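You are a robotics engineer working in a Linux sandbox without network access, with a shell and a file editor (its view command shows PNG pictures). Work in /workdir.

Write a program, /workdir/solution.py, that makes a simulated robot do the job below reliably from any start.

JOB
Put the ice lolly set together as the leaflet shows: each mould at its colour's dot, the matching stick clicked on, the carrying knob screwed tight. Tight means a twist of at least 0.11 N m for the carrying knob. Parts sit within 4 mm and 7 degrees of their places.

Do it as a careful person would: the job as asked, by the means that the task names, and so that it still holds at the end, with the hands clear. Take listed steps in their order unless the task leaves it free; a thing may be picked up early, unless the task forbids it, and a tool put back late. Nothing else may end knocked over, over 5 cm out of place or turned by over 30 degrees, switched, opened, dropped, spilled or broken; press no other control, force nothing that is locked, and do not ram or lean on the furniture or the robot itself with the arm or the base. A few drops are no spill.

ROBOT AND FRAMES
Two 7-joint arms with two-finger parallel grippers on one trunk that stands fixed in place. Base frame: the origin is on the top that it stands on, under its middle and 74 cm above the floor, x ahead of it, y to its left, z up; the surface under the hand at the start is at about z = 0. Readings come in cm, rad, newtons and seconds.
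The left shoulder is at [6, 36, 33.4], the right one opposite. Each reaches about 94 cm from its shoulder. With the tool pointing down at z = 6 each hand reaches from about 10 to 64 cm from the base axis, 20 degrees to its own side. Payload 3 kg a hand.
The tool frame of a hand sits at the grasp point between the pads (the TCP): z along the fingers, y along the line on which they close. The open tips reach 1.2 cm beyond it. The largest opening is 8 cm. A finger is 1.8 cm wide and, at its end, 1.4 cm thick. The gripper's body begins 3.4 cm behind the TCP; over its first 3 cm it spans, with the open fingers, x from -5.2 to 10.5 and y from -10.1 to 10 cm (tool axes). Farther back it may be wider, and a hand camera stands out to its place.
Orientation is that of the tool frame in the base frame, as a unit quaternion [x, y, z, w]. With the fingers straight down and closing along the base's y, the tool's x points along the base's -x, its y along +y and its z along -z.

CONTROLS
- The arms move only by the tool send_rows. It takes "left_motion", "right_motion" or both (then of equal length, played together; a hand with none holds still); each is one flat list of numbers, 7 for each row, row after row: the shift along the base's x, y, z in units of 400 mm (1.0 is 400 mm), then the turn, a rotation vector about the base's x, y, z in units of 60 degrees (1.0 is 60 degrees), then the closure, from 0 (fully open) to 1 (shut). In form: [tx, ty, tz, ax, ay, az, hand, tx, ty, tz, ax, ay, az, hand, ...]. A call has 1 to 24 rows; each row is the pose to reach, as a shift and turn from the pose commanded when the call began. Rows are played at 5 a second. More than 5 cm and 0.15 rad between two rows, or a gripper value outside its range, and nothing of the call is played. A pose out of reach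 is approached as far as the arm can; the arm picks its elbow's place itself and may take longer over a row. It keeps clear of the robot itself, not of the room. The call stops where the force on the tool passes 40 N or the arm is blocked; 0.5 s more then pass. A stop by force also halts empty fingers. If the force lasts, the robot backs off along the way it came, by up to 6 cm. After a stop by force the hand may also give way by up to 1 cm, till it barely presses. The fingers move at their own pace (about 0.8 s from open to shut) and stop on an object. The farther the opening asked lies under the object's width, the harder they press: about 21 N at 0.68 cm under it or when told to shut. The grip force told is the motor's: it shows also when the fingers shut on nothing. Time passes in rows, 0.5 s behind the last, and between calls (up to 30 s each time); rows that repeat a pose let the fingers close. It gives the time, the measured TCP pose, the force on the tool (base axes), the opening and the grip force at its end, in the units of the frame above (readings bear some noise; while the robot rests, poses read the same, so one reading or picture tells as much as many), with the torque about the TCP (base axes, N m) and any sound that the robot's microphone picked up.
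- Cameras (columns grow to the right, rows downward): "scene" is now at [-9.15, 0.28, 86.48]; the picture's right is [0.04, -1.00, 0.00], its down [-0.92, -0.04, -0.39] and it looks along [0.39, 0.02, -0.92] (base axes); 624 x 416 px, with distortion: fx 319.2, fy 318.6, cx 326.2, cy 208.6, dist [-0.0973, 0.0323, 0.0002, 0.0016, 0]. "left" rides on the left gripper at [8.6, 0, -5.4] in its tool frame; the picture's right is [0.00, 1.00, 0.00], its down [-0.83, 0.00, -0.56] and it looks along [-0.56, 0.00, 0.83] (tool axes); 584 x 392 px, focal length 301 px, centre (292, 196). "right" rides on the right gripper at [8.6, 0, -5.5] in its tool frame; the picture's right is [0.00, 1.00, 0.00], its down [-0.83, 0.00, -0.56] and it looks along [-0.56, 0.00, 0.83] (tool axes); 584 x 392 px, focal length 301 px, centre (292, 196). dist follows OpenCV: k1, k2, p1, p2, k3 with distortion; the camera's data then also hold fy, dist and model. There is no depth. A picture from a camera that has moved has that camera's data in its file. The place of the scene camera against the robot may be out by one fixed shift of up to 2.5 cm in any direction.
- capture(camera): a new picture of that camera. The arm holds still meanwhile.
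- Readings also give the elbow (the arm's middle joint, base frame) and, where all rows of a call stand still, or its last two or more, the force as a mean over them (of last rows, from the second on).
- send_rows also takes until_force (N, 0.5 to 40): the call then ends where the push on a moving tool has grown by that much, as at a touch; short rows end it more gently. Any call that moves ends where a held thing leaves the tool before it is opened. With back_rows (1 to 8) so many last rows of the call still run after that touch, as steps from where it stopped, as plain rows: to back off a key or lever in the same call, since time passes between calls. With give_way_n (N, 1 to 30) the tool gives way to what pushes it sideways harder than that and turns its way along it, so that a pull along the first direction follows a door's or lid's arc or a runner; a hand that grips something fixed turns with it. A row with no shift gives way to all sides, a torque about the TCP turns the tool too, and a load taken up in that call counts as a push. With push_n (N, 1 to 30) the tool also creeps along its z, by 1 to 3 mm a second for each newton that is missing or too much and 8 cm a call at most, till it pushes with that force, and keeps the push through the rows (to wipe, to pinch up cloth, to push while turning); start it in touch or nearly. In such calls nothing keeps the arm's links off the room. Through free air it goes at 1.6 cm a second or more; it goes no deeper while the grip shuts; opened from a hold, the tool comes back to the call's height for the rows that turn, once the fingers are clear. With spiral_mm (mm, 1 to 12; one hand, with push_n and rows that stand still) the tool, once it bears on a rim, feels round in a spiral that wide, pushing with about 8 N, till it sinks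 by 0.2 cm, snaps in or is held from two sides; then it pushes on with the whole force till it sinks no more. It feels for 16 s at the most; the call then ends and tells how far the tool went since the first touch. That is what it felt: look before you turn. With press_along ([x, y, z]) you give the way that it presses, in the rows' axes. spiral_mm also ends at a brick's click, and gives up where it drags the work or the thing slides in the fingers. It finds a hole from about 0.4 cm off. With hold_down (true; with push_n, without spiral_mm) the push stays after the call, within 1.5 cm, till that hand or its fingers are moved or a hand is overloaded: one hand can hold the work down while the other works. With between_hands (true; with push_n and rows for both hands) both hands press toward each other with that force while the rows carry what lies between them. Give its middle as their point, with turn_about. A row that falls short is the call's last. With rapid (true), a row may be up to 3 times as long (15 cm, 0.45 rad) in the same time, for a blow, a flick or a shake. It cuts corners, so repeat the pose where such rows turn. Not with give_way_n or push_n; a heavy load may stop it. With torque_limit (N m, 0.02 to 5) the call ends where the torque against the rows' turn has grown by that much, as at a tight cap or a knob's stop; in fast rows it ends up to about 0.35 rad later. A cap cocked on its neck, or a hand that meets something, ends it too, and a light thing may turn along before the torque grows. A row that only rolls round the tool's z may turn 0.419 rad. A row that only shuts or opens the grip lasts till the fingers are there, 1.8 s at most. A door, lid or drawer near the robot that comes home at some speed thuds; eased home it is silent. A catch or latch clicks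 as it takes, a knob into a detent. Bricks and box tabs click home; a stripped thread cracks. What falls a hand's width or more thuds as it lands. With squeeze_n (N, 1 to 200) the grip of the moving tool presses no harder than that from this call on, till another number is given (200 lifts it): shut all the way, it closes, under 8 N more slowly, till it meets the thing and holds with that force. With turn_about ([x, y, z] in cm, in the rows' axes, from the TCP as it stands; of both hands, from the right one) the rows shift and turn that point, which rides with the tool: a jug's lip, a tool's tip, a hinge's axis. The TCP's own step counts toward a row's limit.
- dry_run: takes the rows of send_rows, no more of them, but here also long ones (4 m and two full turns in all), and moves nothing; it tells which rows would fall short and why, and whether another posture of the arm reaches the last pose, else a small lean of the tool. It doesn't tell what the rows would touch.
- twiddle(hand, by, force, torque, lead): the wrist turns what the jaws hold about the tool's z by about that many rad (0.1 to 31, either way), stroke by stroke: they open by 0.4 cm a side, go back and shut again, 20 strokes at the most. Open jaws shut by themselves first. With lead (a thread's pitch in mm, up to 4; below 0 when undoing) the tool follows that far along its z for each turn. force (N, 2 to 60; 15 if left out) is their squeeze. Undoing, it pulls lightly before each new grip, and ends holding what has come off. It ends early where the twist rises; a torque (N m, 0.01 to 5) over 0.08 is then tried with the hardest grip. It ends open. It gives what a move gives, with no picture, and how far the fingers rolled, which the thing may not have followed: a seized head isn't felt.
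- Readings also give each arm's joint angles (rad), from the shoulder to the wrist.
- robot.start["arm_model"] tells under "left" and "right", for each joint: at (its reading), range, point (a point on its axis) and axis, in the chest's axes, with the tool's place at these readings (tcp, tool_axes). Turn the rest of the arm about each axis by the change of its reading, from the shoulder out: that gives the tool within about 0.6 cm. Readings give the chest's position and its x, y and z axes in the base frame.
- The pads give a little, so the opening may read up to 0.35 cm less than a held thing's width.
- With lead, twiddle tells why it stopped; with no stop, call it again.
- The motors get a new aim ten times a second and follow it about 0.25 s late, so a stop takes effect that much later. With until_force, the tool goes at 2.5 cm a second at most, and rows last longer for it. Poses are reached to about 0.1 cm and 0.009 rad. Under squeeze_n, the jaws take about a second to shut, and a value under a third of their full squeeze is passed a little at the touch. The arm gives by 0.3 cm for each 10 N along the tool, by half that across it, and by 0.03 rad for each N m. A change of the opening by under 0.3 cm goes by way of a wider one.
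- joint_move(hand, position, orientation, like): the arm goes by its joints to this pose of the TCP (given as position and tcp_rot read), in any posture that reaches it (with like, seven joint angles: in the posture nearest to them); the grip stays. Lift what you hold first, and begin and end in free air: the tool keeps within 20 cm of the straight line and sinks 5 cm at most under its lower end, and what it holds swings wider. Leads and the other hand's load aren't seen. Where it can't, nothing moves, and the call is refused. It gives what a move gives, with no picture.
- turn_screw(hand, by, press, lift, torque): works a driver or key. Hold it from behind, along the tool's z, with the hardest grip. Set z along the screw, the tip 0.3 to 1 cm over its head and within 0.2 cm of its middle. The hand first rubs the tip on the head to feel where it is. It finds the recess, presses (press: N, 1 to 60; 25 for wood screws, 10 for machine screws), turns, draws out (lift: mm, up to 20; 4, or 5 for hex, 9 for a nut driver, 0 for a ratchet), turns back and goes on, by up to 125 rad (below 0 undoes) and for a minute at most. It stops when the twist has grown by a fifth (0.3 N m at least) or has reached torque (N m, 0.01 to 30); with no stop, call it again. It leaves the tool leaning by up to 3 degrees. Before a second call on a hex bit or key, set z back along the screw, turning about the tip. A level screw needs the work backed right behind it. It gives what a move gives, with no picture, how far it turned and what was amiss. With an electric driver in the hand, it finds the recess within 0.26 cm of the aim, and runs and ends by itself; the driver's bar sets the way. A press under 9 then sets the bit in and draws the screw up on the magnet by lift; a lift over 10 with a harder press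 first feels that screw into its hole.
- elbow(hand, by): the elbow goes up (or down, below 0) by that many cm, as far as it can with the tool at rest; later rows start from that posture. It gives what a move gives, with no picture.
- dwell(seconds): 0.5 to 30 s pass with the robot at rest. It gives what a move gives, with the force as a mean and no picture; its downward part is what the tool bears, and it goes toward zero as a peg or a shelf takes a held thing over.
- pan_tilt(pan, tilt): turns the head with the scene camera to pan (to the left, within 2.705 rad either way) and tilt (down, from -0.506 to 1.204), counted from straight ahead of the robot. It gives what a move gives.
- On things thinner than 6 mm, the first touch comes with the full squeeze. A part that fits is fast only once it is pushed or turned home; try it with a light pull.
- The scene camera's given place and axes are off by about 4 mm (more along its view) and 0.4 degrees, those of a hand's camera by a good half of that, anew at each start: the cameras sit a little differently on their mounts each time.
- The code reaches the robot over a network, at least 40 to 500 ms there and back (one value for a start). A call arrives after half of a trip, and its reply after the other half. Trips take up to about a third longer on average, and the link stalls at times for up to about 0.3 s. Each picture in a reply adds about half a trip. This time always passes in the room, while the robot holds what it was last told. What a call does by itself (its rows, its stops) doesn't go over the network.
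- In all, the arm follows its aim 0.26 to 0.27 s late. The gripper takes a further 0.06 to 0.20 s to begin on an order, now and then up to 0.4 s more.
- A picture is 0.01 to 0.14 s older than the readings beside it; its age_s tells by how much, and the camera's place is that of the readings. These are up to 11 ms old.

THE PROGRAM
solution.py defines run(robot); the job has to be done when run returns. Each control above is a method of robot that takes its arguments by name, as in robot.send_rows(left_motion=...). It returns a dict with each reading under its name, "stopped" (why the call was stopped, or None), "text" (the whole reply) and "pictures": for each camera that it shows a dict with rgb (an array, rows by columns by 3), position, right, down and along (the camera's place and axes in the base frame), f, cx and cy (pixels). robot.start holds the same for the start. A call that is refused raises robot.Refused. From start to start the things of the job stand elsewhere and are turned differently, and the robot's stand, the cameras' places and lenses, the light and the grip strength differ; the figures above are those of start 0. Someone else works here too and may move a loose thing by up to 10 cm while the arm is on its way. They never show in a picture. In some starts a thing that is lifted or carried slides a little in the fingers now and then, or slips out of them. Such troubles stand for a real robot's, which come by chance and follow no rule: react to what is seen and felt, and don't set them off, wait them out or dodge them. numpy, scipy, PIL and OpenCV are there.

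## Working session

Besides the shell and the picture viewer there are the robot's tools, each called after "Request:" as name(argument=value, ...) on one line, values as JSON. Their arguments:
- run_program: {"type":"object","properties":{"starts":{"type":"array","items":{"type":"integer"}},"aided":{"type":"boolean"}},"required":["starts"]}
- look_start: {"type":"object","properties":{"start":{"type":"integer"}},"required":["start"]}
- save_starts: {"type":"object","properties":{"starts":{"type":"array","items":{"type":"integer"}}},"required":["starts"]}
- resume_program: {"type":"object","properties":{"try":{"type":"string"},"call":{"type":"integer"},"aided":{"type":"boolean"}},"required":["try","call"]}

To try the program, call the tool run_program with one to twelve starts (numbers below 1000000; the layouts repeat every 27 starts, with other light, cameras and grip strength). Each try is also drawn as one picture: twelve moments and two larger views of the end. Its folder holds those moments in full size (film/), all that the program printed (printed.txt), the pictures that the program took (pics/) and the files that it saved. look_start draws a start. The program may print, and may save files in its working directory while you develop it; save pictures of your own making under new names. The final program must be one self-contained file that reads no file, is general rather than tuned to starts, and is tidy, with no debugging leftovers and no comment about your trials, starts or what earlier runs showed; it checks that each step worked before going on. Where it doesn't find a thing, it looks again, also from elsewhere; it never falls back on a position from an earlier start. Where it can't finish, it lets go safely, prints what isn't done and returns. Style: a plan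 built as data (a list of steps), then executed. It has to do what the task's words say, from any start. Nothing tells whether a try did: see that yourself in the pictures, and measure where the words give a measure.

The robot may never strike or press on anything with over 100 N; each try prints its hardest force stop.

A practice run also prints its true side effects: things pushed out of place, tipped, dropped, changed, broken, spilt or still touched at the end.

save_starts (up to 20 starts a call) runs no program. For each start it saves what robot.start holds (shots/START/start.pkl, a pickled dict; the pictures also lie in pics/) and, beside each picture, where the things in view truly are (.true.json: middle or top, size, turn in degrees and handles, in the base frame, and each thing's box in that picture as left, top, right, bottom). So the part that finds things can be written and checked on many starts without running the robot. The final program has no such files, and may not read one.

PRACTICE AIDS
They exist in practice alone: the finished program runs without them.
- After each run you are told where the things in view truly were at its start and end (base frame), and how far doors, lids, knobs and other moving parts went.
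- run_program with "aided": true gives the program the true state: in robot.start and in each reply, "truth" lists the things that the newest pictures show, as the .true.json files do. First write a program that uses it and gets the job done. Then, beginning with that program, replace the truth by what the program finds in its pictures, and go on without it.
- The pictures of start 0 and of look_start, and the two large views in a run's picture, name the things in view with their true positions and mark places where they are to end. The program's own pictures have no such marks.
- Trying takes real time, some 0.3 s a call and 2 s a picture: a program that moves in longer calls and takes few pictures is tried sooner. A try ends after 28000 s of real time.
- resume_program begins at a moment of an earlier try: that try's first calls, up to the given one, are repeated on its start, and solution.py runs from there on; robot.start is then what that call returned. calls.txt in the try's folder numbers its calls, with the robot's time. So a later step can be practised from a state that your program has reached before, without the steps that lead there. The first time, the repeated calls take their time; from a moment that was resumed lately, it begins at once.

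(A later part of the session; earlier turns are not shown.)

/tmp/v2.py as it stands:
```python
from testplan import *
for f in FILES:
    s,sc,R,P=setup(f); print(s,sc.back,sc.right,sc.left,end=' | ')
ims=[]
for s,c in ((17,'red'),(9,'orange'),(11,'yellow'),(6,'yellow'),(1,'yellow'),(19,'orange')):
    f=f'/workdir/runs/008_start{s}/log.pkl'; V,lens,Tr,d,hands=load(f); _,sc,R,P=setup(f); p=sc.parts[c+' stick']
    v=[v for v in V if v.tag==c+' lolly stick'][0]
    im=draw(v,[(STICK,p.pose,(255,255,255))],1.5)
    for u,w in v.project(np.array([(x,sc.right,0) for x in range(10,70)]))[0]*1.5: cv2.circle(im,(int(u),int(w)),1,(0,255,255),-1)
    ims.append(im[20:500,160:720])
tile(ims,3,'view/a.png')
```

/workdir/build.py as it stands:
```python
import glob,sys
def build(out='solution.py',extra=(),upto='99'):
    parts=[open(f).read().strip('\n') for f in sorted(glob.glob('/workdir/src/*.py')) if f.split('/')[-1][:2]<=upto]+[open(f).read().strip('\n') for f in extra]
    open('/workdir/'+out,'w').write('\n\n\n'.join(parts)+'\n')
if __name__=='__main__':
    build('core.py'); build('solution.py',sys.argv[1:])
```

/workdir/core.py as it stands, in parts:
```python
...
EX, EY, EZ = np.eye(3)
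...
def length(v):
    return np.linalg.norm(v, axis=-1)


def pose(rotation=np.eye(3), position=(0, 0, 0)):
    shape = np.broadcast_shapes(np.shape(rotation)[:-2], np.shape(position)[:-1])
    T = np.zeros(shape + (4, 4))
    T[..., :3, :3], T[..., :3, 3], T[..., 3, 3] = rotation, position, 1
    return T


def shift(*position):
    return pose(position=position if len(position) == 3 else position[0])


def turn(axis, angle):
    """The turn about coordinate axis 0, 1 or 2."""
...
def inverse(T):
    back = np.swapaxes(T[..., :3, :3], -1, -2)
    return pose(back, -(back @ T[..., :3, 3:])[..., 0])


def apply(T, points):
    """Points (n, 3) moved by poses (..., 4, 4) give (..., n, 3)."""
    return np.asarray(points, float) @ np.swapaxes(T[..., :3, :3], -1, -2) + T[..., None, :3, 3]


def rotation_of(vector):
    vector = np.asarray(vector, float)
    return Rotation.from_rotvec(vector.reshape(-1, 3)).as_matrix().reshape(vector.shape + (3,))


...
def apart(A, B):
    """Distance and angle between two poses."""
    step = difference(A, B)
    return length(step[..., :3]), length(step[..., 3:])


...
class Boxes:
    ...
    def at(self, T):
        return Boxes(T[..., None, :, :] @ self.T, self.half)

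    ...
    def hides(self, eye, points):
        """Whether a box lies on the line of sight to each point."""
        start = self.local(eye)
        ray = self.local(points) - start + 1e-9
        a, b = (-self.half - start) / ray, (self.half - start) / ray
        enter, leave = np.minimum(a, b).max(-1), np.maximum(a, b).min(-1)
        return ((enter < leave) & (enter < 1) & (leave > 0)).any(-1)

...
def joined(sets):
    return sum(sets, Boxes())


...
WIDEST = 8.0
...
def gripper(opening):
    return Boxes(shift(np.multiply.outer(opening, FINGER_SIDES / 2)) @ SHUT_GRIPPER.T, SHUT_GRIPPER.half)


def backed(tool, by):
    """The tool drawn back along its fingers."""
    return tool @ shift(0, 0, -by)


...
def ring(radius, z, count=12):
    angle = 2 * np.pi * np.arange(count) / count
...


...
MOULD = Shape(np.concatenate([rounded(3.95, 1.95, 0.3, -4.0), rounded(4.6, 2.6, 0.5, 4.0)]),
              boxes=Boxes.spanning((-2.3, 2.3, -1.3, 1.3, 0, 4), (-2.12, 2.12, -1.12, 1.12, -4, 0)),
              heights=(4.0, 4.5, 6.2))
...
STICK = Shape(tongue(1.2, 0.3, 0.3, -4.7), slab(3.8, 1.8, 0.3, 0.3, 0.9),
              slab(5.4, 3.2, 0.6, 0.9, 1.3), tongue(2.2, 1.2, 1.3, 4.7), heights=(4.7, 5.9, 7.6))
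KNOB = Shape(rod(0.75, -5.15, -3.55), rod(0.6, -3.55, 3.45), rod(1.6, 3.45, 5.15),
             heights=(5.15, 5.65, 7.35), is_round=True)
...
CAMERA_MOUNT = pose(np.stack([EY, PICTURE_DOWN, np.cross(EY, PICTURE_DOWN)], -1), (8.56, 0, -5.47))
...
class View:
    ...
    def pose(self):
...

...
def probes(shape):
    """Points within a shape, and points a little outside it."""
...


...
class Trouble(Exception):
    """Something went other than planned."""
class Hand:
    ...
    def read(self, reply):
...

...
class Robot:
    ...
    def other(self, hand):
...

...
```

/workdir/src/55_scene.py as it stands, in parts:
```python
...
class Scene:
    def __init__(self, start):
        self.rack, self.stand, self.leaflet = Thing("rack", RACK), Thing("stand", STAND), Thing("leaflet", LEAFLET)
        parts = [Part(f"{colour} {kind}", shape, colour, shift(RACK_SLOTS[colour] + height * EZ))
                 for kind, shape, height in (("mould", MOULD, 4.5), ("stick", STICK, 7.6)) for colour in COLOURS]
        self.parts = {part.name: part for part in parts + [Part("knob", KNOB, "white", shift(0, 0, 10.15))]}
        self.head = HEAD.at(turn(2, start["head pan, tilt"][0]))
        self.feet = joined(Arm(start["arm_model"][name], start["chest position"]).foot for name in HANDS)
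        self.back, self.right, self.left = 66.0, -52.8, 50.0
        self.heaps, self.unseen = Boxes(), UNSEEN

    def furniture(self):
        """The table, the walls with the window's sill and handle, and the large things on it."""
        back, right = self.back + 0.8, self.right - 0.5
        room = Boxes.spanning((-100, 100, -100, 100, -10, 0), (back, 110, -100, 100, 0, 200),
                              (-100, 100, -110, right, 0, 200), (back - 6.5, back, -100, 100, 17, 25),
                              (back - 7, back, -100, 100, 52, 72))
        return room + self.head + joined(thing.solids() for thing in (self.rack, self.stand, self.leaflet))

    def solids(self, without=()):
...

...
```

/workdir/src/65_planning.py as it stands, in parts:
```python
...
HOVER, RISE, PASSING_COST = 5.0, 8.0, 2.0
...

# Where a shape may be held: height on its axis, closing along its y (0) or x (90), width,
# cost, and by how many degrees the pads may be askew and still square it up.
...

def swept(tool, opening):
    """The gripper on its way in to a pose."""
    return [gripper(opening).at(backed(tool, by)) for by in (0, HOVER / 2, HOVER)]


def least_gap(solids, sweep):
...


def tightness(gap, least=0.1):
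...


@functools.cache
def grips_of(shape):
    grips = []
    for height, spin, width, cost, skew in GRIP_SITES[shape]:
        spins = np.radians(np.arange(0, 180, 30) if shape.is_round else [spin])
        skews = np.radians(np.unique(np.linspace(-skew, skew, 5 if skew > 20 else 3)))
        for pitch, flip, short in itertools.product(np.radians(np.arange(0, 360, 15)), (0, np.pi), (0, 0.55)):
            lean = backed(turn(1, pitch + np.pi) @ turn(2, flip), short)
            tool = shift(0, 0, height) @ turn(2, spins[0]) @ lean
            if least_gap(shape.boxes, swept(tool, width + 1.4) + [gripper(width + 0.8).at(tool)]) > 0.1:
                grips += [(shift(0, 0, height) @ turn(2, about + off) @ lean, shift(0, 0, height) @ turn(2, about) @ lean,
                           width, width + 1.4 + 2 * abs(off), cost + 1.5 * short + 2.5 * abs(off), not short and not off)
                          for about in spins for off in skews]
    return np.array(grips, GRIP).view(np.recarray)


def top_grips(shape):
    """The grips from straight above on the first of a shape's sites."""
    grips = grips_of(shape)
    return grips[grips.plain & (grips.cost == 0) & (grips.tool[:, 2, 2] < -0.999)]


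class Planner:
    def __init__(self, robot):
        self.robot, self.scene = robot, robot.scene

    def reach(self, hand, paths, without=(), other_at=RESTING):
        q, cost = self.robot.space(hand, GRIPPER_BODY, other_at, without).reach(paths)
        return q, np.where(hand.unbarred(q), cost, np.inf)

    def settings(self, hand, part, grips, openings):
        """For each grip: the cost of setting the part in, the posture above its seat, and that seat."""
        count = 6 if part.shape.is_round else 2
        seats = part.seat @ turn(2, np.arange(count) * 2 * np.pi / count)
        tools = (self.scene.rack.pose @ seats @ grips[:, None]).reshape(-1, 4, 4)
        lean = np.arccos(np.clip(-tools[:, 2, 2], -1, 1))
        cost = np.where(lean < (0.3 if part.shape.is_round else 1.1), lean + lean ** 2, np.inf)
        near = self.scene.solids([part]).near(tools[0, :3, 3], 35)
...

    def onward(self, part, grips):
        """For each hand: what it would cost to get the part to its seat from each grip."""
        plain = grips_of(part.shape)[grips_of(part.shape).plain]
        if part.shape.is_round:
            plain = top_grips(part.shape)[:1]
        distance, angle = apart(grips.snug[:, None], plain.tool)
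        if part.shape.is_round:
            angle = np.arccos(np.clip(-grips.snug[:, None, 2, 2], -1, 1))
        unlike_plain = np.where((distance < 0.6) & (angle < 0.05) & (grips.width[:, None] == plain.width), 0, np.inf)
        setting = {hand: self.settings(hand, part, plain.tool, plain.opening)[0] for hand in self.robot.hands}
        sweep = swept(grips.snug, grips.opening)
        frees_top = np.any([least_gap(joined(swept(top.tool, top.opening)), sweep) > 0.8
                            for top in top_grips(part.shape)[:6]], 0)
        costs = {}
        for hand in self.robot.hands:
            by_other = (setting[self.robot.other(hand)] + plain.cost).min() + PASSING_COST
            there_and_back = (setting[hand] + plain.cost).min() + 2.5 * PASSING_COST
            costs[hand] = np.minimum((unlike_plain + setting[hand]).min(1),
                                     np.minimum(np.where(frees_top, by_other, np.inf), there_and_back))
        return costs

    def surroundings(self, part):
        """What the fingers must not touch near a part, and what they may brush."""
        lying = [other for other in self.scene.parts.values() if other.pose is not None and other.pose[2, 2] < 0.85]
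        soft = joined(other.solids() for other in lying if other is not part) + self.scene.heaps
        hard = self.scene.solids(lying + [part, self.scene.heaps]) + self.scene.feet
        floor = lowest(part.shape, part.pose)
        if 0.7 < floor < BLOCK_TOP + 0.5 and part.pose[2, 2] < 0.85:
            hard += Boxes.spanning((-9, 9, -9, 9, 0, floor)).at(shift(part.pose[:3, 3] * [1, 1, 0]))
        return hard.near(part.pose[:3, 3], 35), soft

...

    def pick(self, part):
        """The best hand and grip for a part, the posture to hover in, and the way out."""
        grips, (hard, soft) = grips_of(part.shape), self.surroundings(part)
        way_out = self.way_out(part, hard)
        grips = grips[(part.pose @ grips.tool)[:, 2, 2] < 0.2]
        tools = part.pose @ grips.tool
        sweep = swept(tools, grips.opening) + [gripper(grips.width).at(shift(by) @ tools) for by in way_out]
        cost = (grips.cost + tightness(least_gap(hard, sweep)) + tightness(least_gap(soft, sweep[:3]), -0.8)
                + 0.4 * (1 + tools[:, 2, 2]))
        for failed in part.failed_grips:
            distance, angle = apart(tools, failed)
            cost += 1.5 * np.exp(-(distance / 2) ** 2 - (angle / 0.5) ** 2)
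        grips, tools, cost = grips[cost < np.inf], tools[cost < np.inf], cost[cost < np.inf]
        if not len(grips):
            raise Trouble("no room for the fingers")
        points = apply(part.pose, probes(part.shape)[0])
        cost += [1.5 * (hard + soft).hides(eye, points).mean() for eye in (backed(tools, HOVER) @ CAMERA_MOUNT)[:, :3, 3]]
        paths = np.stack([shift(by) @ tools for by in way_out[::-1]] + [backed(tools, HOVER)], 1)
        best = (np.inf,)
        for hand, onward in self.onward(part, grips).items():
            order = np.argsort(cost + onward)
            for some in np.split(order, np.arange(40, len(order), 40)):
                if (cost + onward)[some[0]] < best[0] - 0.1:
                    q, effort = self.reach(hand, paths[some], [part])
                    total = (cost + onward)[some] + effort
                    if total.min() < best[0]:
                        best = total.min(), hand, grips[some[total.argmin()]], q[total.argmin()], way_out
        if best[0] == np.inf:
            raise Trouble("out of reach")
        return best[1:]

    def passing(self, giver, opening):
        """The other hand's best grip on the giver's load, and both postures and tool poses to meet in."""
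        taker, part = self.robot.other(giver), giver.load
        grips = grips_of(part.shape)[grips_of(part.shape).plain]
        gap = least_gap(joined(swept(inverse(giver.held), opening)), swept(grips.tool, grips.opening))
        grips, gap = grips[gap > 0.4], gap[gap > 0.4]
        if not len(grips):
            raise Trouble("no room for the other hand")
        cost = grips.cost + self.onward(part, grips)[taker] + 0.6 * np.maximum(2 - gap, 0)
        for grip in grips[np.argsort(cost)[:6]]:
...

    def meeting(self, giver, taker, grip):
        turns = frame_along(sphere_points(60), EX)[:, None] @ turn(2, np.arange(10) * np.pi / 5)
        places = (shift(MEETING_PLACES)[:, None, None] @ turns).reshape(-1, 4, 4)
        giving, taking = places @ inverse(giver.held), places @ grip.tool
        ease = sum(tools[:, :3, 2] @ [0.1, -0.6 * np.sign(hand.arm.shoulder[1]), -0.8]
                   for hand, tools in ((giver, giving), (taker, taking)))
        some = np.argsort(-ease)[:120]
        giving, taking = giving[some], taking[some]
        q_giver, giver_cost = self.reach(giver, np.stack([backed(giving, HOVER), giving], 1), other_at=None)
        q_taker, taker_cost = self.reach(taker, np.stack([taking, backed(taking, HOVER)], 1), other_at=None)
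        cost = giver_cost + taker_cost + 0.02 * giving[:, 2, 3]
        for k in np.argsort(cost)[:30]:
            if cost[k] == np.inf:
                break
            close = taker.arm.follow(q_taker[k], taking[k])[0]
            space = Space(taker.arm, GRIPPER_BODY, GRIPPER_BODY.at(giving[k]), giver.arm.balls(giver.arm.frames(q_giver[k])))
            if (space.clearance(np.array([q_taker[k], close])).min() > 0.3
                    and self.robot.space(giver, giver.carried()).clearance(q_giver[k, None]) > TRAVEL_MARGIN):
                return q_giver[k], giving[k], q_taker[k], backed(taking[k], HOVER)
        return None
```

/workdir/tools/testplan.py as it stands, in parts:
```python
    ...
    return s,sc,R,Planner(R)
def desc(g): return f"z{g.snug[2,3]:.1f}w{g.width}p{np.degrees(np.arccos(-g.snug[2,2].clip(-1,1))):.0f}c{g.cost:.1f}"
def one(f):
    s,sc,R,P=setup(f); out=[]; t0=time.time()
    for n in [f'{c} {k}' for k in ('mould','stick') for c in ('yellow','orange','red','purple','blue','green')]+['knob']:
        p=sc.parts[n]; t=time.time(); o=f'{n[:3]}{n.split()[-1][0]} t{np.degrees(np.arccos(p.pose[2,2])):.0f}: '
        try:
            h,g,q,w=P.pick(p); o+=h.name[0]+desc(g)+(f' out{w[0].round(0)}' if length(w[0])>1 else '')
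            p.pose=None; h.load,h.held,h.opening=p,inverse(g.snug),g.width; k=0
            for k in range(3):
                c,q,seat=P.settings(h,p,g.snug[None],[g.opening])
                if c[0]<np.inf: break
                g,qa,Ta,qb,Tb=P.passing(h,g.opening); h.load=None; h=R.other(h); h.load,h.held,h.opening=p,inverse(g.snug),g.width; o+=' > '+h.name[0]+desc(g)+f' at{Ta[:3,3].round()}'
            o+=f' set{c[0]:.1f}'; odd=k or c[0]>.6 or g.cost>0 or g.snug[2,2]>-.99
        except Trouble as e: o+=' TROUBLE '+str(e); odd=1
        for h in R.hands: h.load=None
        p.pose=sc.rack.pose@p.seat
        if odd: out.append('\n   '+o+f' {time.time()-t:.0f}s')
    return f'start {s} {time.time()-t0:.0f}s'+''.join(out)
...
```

View /workdir/view/a.png

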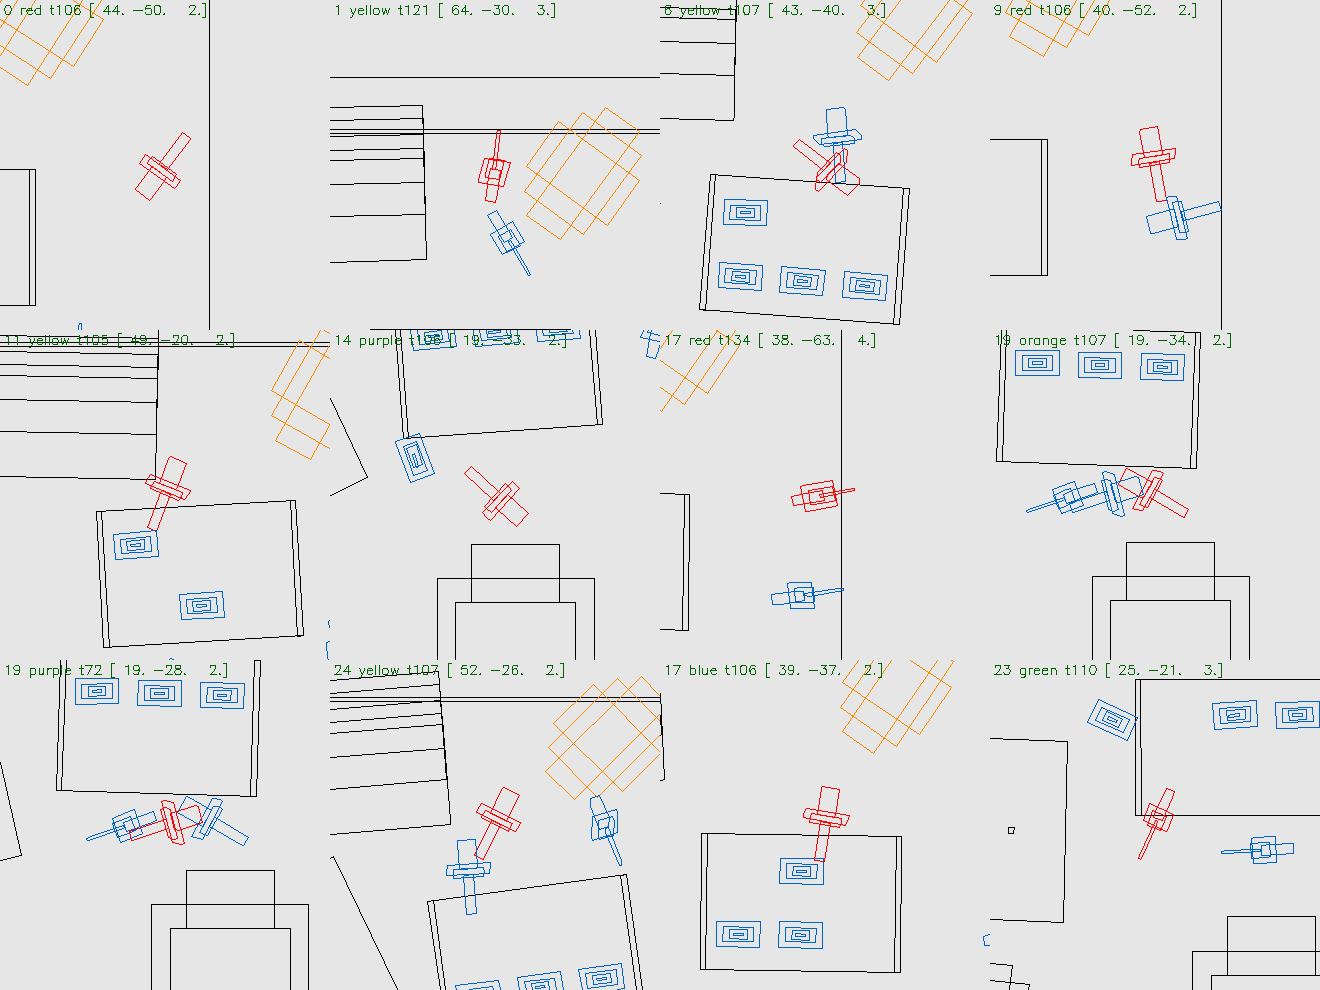

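```bash
cd /workdir && sed -i "s/v=\[v for v in V if v.tag==c+' lolly stick'\]\[0\]/v=min([v for v in V if v.shows(p.pose[None,:3,3])[0]],key=lambda v:length(v.eye()-p.pose[:3,3]))/; s/im=draw(v,\[(STICK,p.pose,(255,255,255))\],1.5)/im=draw(v,[(STICK,p.pose,(255,255,255))],1.5); u0,w0=v.project(p.pose[:3,3])[0]*1.5/; s/ims.append(im\[20:500,160:720\])/ims.append(cv2.warpAffine(im,np.float32([[1,0,200-u0],[0,1,180-w0]]),(400,360)))/" /tmp/v2.py && ./py /tmp/v2.py >/dev/null
```

```text
(no output)
```

View /workdir/view/a.png

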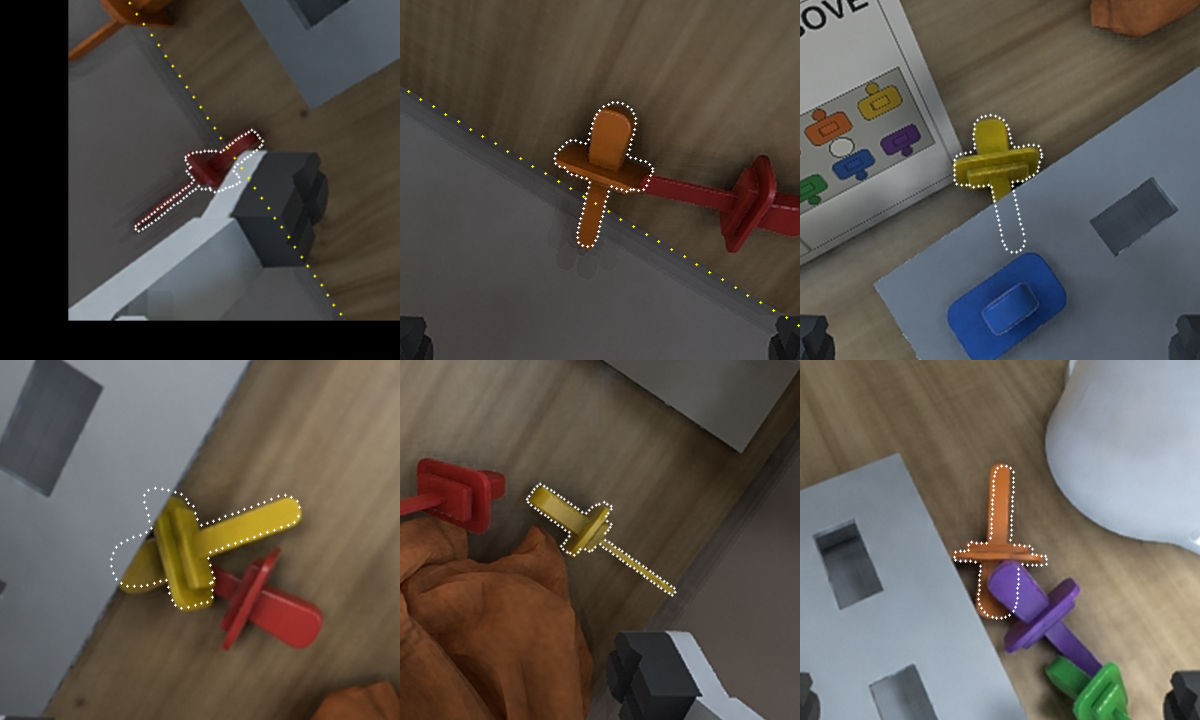

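```bash
cd /workdir && python - <<'E'
def sub(f,a,b,cnt=1):
    s=open(f).read(); assert a in s,(f,a); open(f,'w').write(s.replace(a,b,cnt))
def cut(f,a,b,new):
    s=open(f).read(); i=s.index(a); j=s.index(b,i) if b else len(s); open(f,'w').write(s[:i]+new+s[j:])
sub('src/55_scene.py',"self.right - 0.5","self.right - 1.5")
sub('src/55_scene.py',"66.0, -52.8, 50.0","66.0, -52.0, 50.0")
f='src/65_planning.py'
cut(f,"# Where a shape may be held","def swept",'''# Where a shape may be held: the point, the axis along which the fingers close, the width
# there, the cost, and by how many degrees the pads may be askew and still get a hold.
GRIP_SITES = {
    MOULD: [((0, 0, 3.4), EY, 2.5, 0.0, 30), ((0, 0, 3.4), EX, 4.5, 0.6, 15),
            ((0, 0, -1.6), EY, 2.15, 0.2, 30), ((0, 0, -1.6), EX, 4.15, 0.3, 15)],
    STICK: [((0, 0, 3.3), EY, 1.2, 0.0, 45), ((0, 0, 3.1), EX, 2.2, 0.7, 30),
            ((0, 0, -2.0), EY, 0.3, 0.1, 45), ((0, 0, -3.4), EY, 0.3, 0.2, 45),
            ((0, 0, -2.0), EX, 1.2, 0.3, 30), ((0, 0, -3.4), EX, 1.2, 0.4, 30),
            ((0, 0, 1.1), EY, 3.2, 1.5, 15), ((0, 0, 1.1), EX, 5.4, 1.5, 15),
            ((-2.25, 0, 0.8), EZ, 1.0, 1.0, 30), ((2.25, 0, 0.8), EZ, 1.0, 1.0, 30),
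            ((0, -1.35, 1.1), EZ, 0.4, 0.5, 45), ((0, 1.35, 1.1), EZ, 0.4, 0.5, 45)],
    KNOB: [((0, 0, 4.4), EY, 3.1, 0.0, 15), ((0, 0, 0.3), EY, 1.2, 0.2, 45), ((0, 0, -2.3), EY, 1.2, 0.3, 45)]}

# tool is in the part's frame; short is how far the TCP stays back from the point that is held.
GRIP = np.dtype([("tool", float, (4, 4)), ("width", float), ("opening", float), ("short", float),
                 ("cost", float), ("play", float), ("number", int)])


''')
cut(f,"@functools.cache\ndef grips_of","class Planner",'''@functools.cache
def grips_of(shape):
    """All the grips with the pads flat on a shape."""
    grips = []
    for point, axis, width, cost, play in GRIP_SITES[shape]:
        ahead = EX if axis is EZ else -EZ
        site = pose(np.stack([np.cross(axis, ahead), axis, ahead], -1), point)
        for pitch, flip, short in itertools.product(np.radians(np.arange(0, 360, 15)), (0, np.pi), (0, 0.5, 0.9)):
            tool = backed(site @ turn(1, pitch) @ turn(2, flip), short)
            if least_gap(shape.boxes, swept(tool, width + 1.4) + [gripper(width + 0.3).at(tool)]) > 0.05:
                for spin in np.radians(np.arange(0, 180, 30) if shape.is_round else [0]):
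                    grips.append((turn(2, spin) @ tool, width, width + 1.4, short, cost + 1.6 * short,
                                  np.radians(play + 1), len(grips)))
    return np.array(grips, GRIP).view(np.recarray)


@functools.cache
def askew_grips(shape):
    """The grips, and the same turned a little off.  Closing the pads squares the part up again."""
    spins = np.concatenate([[0 * EX]] + [ring(np.radians(15 * k), 0, 4 + 4 * k)[:, [0, 2, 1]] for k in (1, 2, 3)])
    number, which = np.nonzero(length(spins) < grips_of(shape).play[:, None])
    grips, angle = grips_of(shape)[number], length(spins[which])
    contact = shift(np.outer(grips.short, EZ))
    grips.tool = grips.tool @ contact @ pose(rotation_of(spins[which])) @ inverse(contact)
    grips.opening = np.minimum(grips.opening + 2.2 * angle, WIDEST - 0.1)
    grips.cost += 2.2 * angle / np.sqrt(grips.play)
    return grips


@functools.cache
def room_for(shape, number):
    """Which grips leave room for the other hand to take the grip of that number."""
    grips = grips_of(shape)
    return least_gap(joined(swept(grips.tool[number], grips.opening[number])), swept(grips.tool, grips.opening)) > 0.8


''')
cut(f,"    def onward(self","    def surroundings",'''    def onward(self, part):
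        """For each hand: what it would cost to get the part to its seat from each of its grips."""
        grips = grips_of(part.shape)
        deep = grips[(grips.short < 0.6) & (grips.cost < 1.0)]
        setting = {hand: self.settings(hand, part, deep.tool, deep.opening)[0] for hand in self.robot.hands}
        costs = {}
        for hand, own in setting.items():
            others = setting[self.robot.other(hand)] + deep.cost
            cost = np.full(len(grips), (own + deep.cost).min() + 2.5 * PASSING_COST)
            cost[deep.number] = np.minimum(cost[deep.number], own)
            for k in np.argsort(others)[:10]:
                cost = np.minimum(cost, np.where(room_for(part.shape, deep.number[k]), others[k] + PASSING_COST, np.inf))
            costs[hand] = cost
        return costs

''')
cut(f,"    def pick(self","    def meeting",'''    def pick(self, part):
        """The best hand and grip for a part, the posture to hover in, and the way out."""
        hard, soft = self.surroundings(part)
        way_out, onward = self.way_out(part, hard), self.onward(part)
        grips = askew_grips(part.shape)
        tools = part.pose @ grips.tool
        cost = grips.cost + 0.4 * (1 + tools[:, 2, 2])
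        for failed in part.failed_grips:
            distance, angle = apart(tools, failed)
            cost += 1.5 * np.exp(-(distance / 2) ** 2 - (angle / 0.5) ** 2)
        hope = cost + np.minimum(*onward.values())[grips.number]
        hope[(tools[:, 2, 2] > 0.1) | (gripper(0).at(tools).T[..., 2, 3].min(-1) < 0.5)] = np.inf
        order, best = np.argsort(hope), (np.inf,)
        for some in np.split(order, np.arange(150, len(order), 150)):
            if hope[some[0]] >= best[0] - 0.1:
                break
            cost[some] += self.crowding(part, grips[some], hard, soft, way_out)
            for hand in self.robot.hands:
                total = cost[some] + onward[hand][grips.number[some]]
                few = np.argsort(total)[:min(50, np.sum(total < best[0]))]
                paths = [shift(by) @ tools[some[few]] for by in way_out[::-1]] + [backed(tools[some[few]], HOVER)]
                q, effort = self.reach(hand, np.stack(paths, 1), [part])
                if len(few) and (total[few] + effort).min() < best[0]:
                    k = (total[few] + effort).argmin()
                    best = total[few[k]] + effort[k], hand, grips[some[few[k]]], q[k], way_out
        if best[0] == np.inf:
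            raise Trouble("no grip that an arm can reach")
        return best[1:]

    @staticmethod
    def crowding(part, grips, hard, soft, way_out):
        """The cost of too little room for each grip, and of a poor view from where it hovers."""
        tools = part.pose @ grips.tool
        cost = tightness(hard.gap(gripper(grips.opening).at(tools), 1.5))
        some = cost < np.inf
        if some.any():
            sweep = swept(tools[some], grips.opening[some])
            carried = [gripper(grips.width[some]).at(shift(by) @ tools[some]) for by in way_out]
            points = apply(part.pose, probes(part.shape)[0])
            eyes = (backed(tools[some], HOVER) @ CAMERA_MOUNT)[:, :3, 3]
            cost[some] = (tightness(least_gap(hard, sweep + carried)) + tightness(least_gap(soft, sweep), -0.8)
                          + np.where(least_gap(part.solids(), sweep) < 0.05, np.inf, 0)
                          + [1.5 * (hard + soft).hides(eye, points).mean() for eye in eyes])
        return cost

    def passing(self, giver, opening):
        """The other hand's best grip on the giver's load, and both postures and tool poses to meet in."""
        taker, part = self.robot.other(giver), giver.load
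        grips = grips_of(part.shape)
        gap = least_gap(joined(swept(inverse(giver.held), opening)), swept(grips.tool, grips.opening))
        cost = grips.cost + self.onward(part)[taker] + np.where(gap < 0.4, np.inf, 0.6 * np.maximum(2 - gap, 0))
        for k in np.argsort(cost)[:min(6, np.sum(cost < np.inf))]:
            meeting = self.meeting(giver, taker, grips[k])
            if meeting:
                return (grips[k],) + meeting
        raise Trouble("the hands cannot meet")

''')
sub('tools/testplan.py','''def desc(g): return f"z{g.snug[2,3]:.1f}w{g.width}p{np.degrees(np.arccos(-g.snug[2,2].clip(-1,1))):.0f}c{g.cost:.1f}"''','''def desc(g,sh):
    b=grips_of(sh)[g.number]; return f"z{b.tool[2,3]:.1f}w{g.width}p{np.degrees(np.arccos(-b.tool[2,2].clip(-1,1))):.0f}"+(f"s{g.short}" if g.short else '')+(f"k{np.degrees(apart(b.tool,g.tool)[1]):.0f}" if g.cost>b.cost else '')''')
s=open('tools/testplan.py').read().replace('desc(g)+','desc(g,p.shape)+').replace('g.snug','grips_of(p.shape).tool[g.number]').replace("odd=k or c[0]>.6 or g.cost>0 or grips_of(p.shape).tool[g.number][2,2]>-.99","odd=k or c[0]>1.5 or g.cost>0.7").replace("+f' at{Ta[:3,3].round()}'","")
open('tools/testplan.py','w').write(s)
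E
./py build.py; time ./py tools/testplan.py
```

```text
[388, 906, 1320]
start 0 46s
   oram t0: lz3.9w2.5p0s0.5 set0.2 2s
   blum t4: lz3.9w2.5p15s0.5 set0.5 1s
   oras t118: lz-3.4w0.3p135k15 > rz3.3w1.2p0 set0.0 3s
   reds t106: rz0.8w1.0p90s0.9k15 > lz3.3w1.2p0 set0.0 3s
   purs t119: lz-3.4w0.3p120 > rz3.3w1.2p0 set0.0 3s
   gres t118: lz-3.5w0.3p105s0.5k15 > rz3.3w1.2p15 set0.5 4s
start 1 50s
   oram t1: lz3.9w2.5p15s0.5 set0.9 2s
   redm t0: rz3.8w2.5p30s0.5 set3.1 0s
   blum t0: rz3.9w2.5p0s0.5 set0.0 1s
   grem t0: rz3.8w2.5p30s0.5 set1.5 1s
   yels t121:  TROUBLE no grip that an arm can reach 9s
   oras t119: lz-2.0w0.3p105k30 > rz3.3w1.2p15 set0.8 6s
   reds t118: lz-2.0w0.3p120k15 > rz3.3w1.2p15 set1.8 2s
start 2 23s
   oram t0: rz3.9w2.5p15s0.5 set0.5 1s
   blum t0: rz3.9w2.5p15s0.5 set0.5 0s
   purs t106: lz-3.4w1.2p120k15 > rz3.3w1.2p0 set0.0 2s
   knok t84: lz4.4w3.1p15k15 set0.5 9s
start 6 22s
   oram t0: lz3.9w2.5p0s0.5 set0.0 1s
   blum t0: rz3.9w2.5p0s0.5 set0.2 1s
   yels t107: rz-3.4w0.3p120k45 out[2. 0. 0.] > lz3.3w1.2p0 set0.1 3s
   reds t75: rz3.1w2.2p75k15 > lz-2.0w0.3p180 > rz3.3w1.2p15 set0.3 3s
start 9 18s
   oram t0: rz3.9w2.5p15s0.5 set0.5 1s
   blum t0: rz3.9w2.5p0s0.5 set0.5 0s
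   oras t107: rz1.1w0.4p90s0.9k45 > lz3.1w2.2p0 set0.1 2s
   reds t106: rz-2.0w1.2p90s0.5k30 > lz3.3w1.2p15 set1.0 3s
   gres t120: lz-2.0w0.3p90k30 > rz3.3w1.2p0 set0.7 2s
start 11 21s
   oram t0: rz3.9w2.5p15s0.5 set0.5 1s
   blum t0: rz3.4w4.5p0 set2.4 1s
   yels t105:  TROUBLE no grip that an arm can reach 2s
   oras t69: rz-3.2w0.3p75s0.9 > lz3.3w1.2p0 set0.5 3s
   reds t118: rz-3.4w0.3p135k15 > lz3.3w1.2p15 set0.9 2s
   gres t107: lz-2.0w1.2p90k15 > rz3.1w2.2p0 set0.9 2s
start 14 17s
   oram t1: rz3.9w2.5p0s0.5 set0.4 1s
   blum t0: rz3.9w2.5p0s0.5 set0.0 1s
   oras t118: rz-3.4w0.3p150 > lz3.3w1.2p0 set0.0 2s
   purs t106: lz-3.6w1.2p105s0.9k15 > rz3.3w1.2p15 set0.5 2s
start 15 14s
   oram t0: lz3.9w2.5p0s0.5 set0.0 1s
   blum t0: rz3.9w2.5p0s0.5 set0.1 1s
   blus t98: rz-2.0w0.3p90k15 > lz3.3w1.2p0 set0.0 2s
start 17 20s
   oram t0: lz3.9w2.5p15s0.5 set0.5 1s
   blum t0: rz3.9w2.5p15s0.5 set0.7 1s
   oras t120: rz-2.0w0.3p90s0.5 > lz3.3w1.2p15 set0.4 2s
   reds t134: rz-1.8w0.3p75s0.9k15 out[2. 1. 0.] > lz3.3w1.2p15 set0.5 2s
   blus t106: rz1.1w5.4p90s0.9k15 out[2. 0. 0.] > lz3.3w1.2p0 set0.0 2s
start 19 15s
   oram t0: rz3.9w2.5p0s0.5 set0.1 1s
   redm t0: rz3.4w2.5p0k15 set0.0 1s
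   blum t0: rz3.9w2.5p15s0.5 set0.5 0s
   oras t107:  TROUBLE no grip that an arm can reach 2s
   purs t72:  TROUBLE no grip that an arm can reach 1s
   gres t119: lz-3.4w0.3p120 > rz3.3w1.2p0 set0.0 2s
start 23 17s
   oram t1: rz3.9w2.5p15s0.5 set0.5 0s
   blum t0: rz3.9w2.5p15s0.5 set0.6 1s
   oras t119: rz-2.0w0.3p105k15 > lz3.3w1.2p0 set0.0 3s
   purs t118: lz-3.4w0.3p135k15 > rz3.3w1.2p0 set0.0 2s
   gres t110: lz-3.4w0.3p105k15 out[-3.  2.  0.] > rz3.3w1.2p15 set1.6 2s
start 24 17s
   oram t2: lz3.9w2.5p0s0.5k15 set0.0 0s
   yels t107: rz-3.4w1.2p90k15 > lz3.3w1.2p0 set0.0 2s
   reds t64: rz0.8w1.0p90s0.9k15 > lz3.3w1.2p0 set0.1 2s
   blus t107: rz-1.9w1.2p75s0.5k15 out[2. 0. 0.] > lz3.1w2.2p0 set0.1 2s
real	2m27.443s
user	4m26.843s
sys	0m16.335s
```

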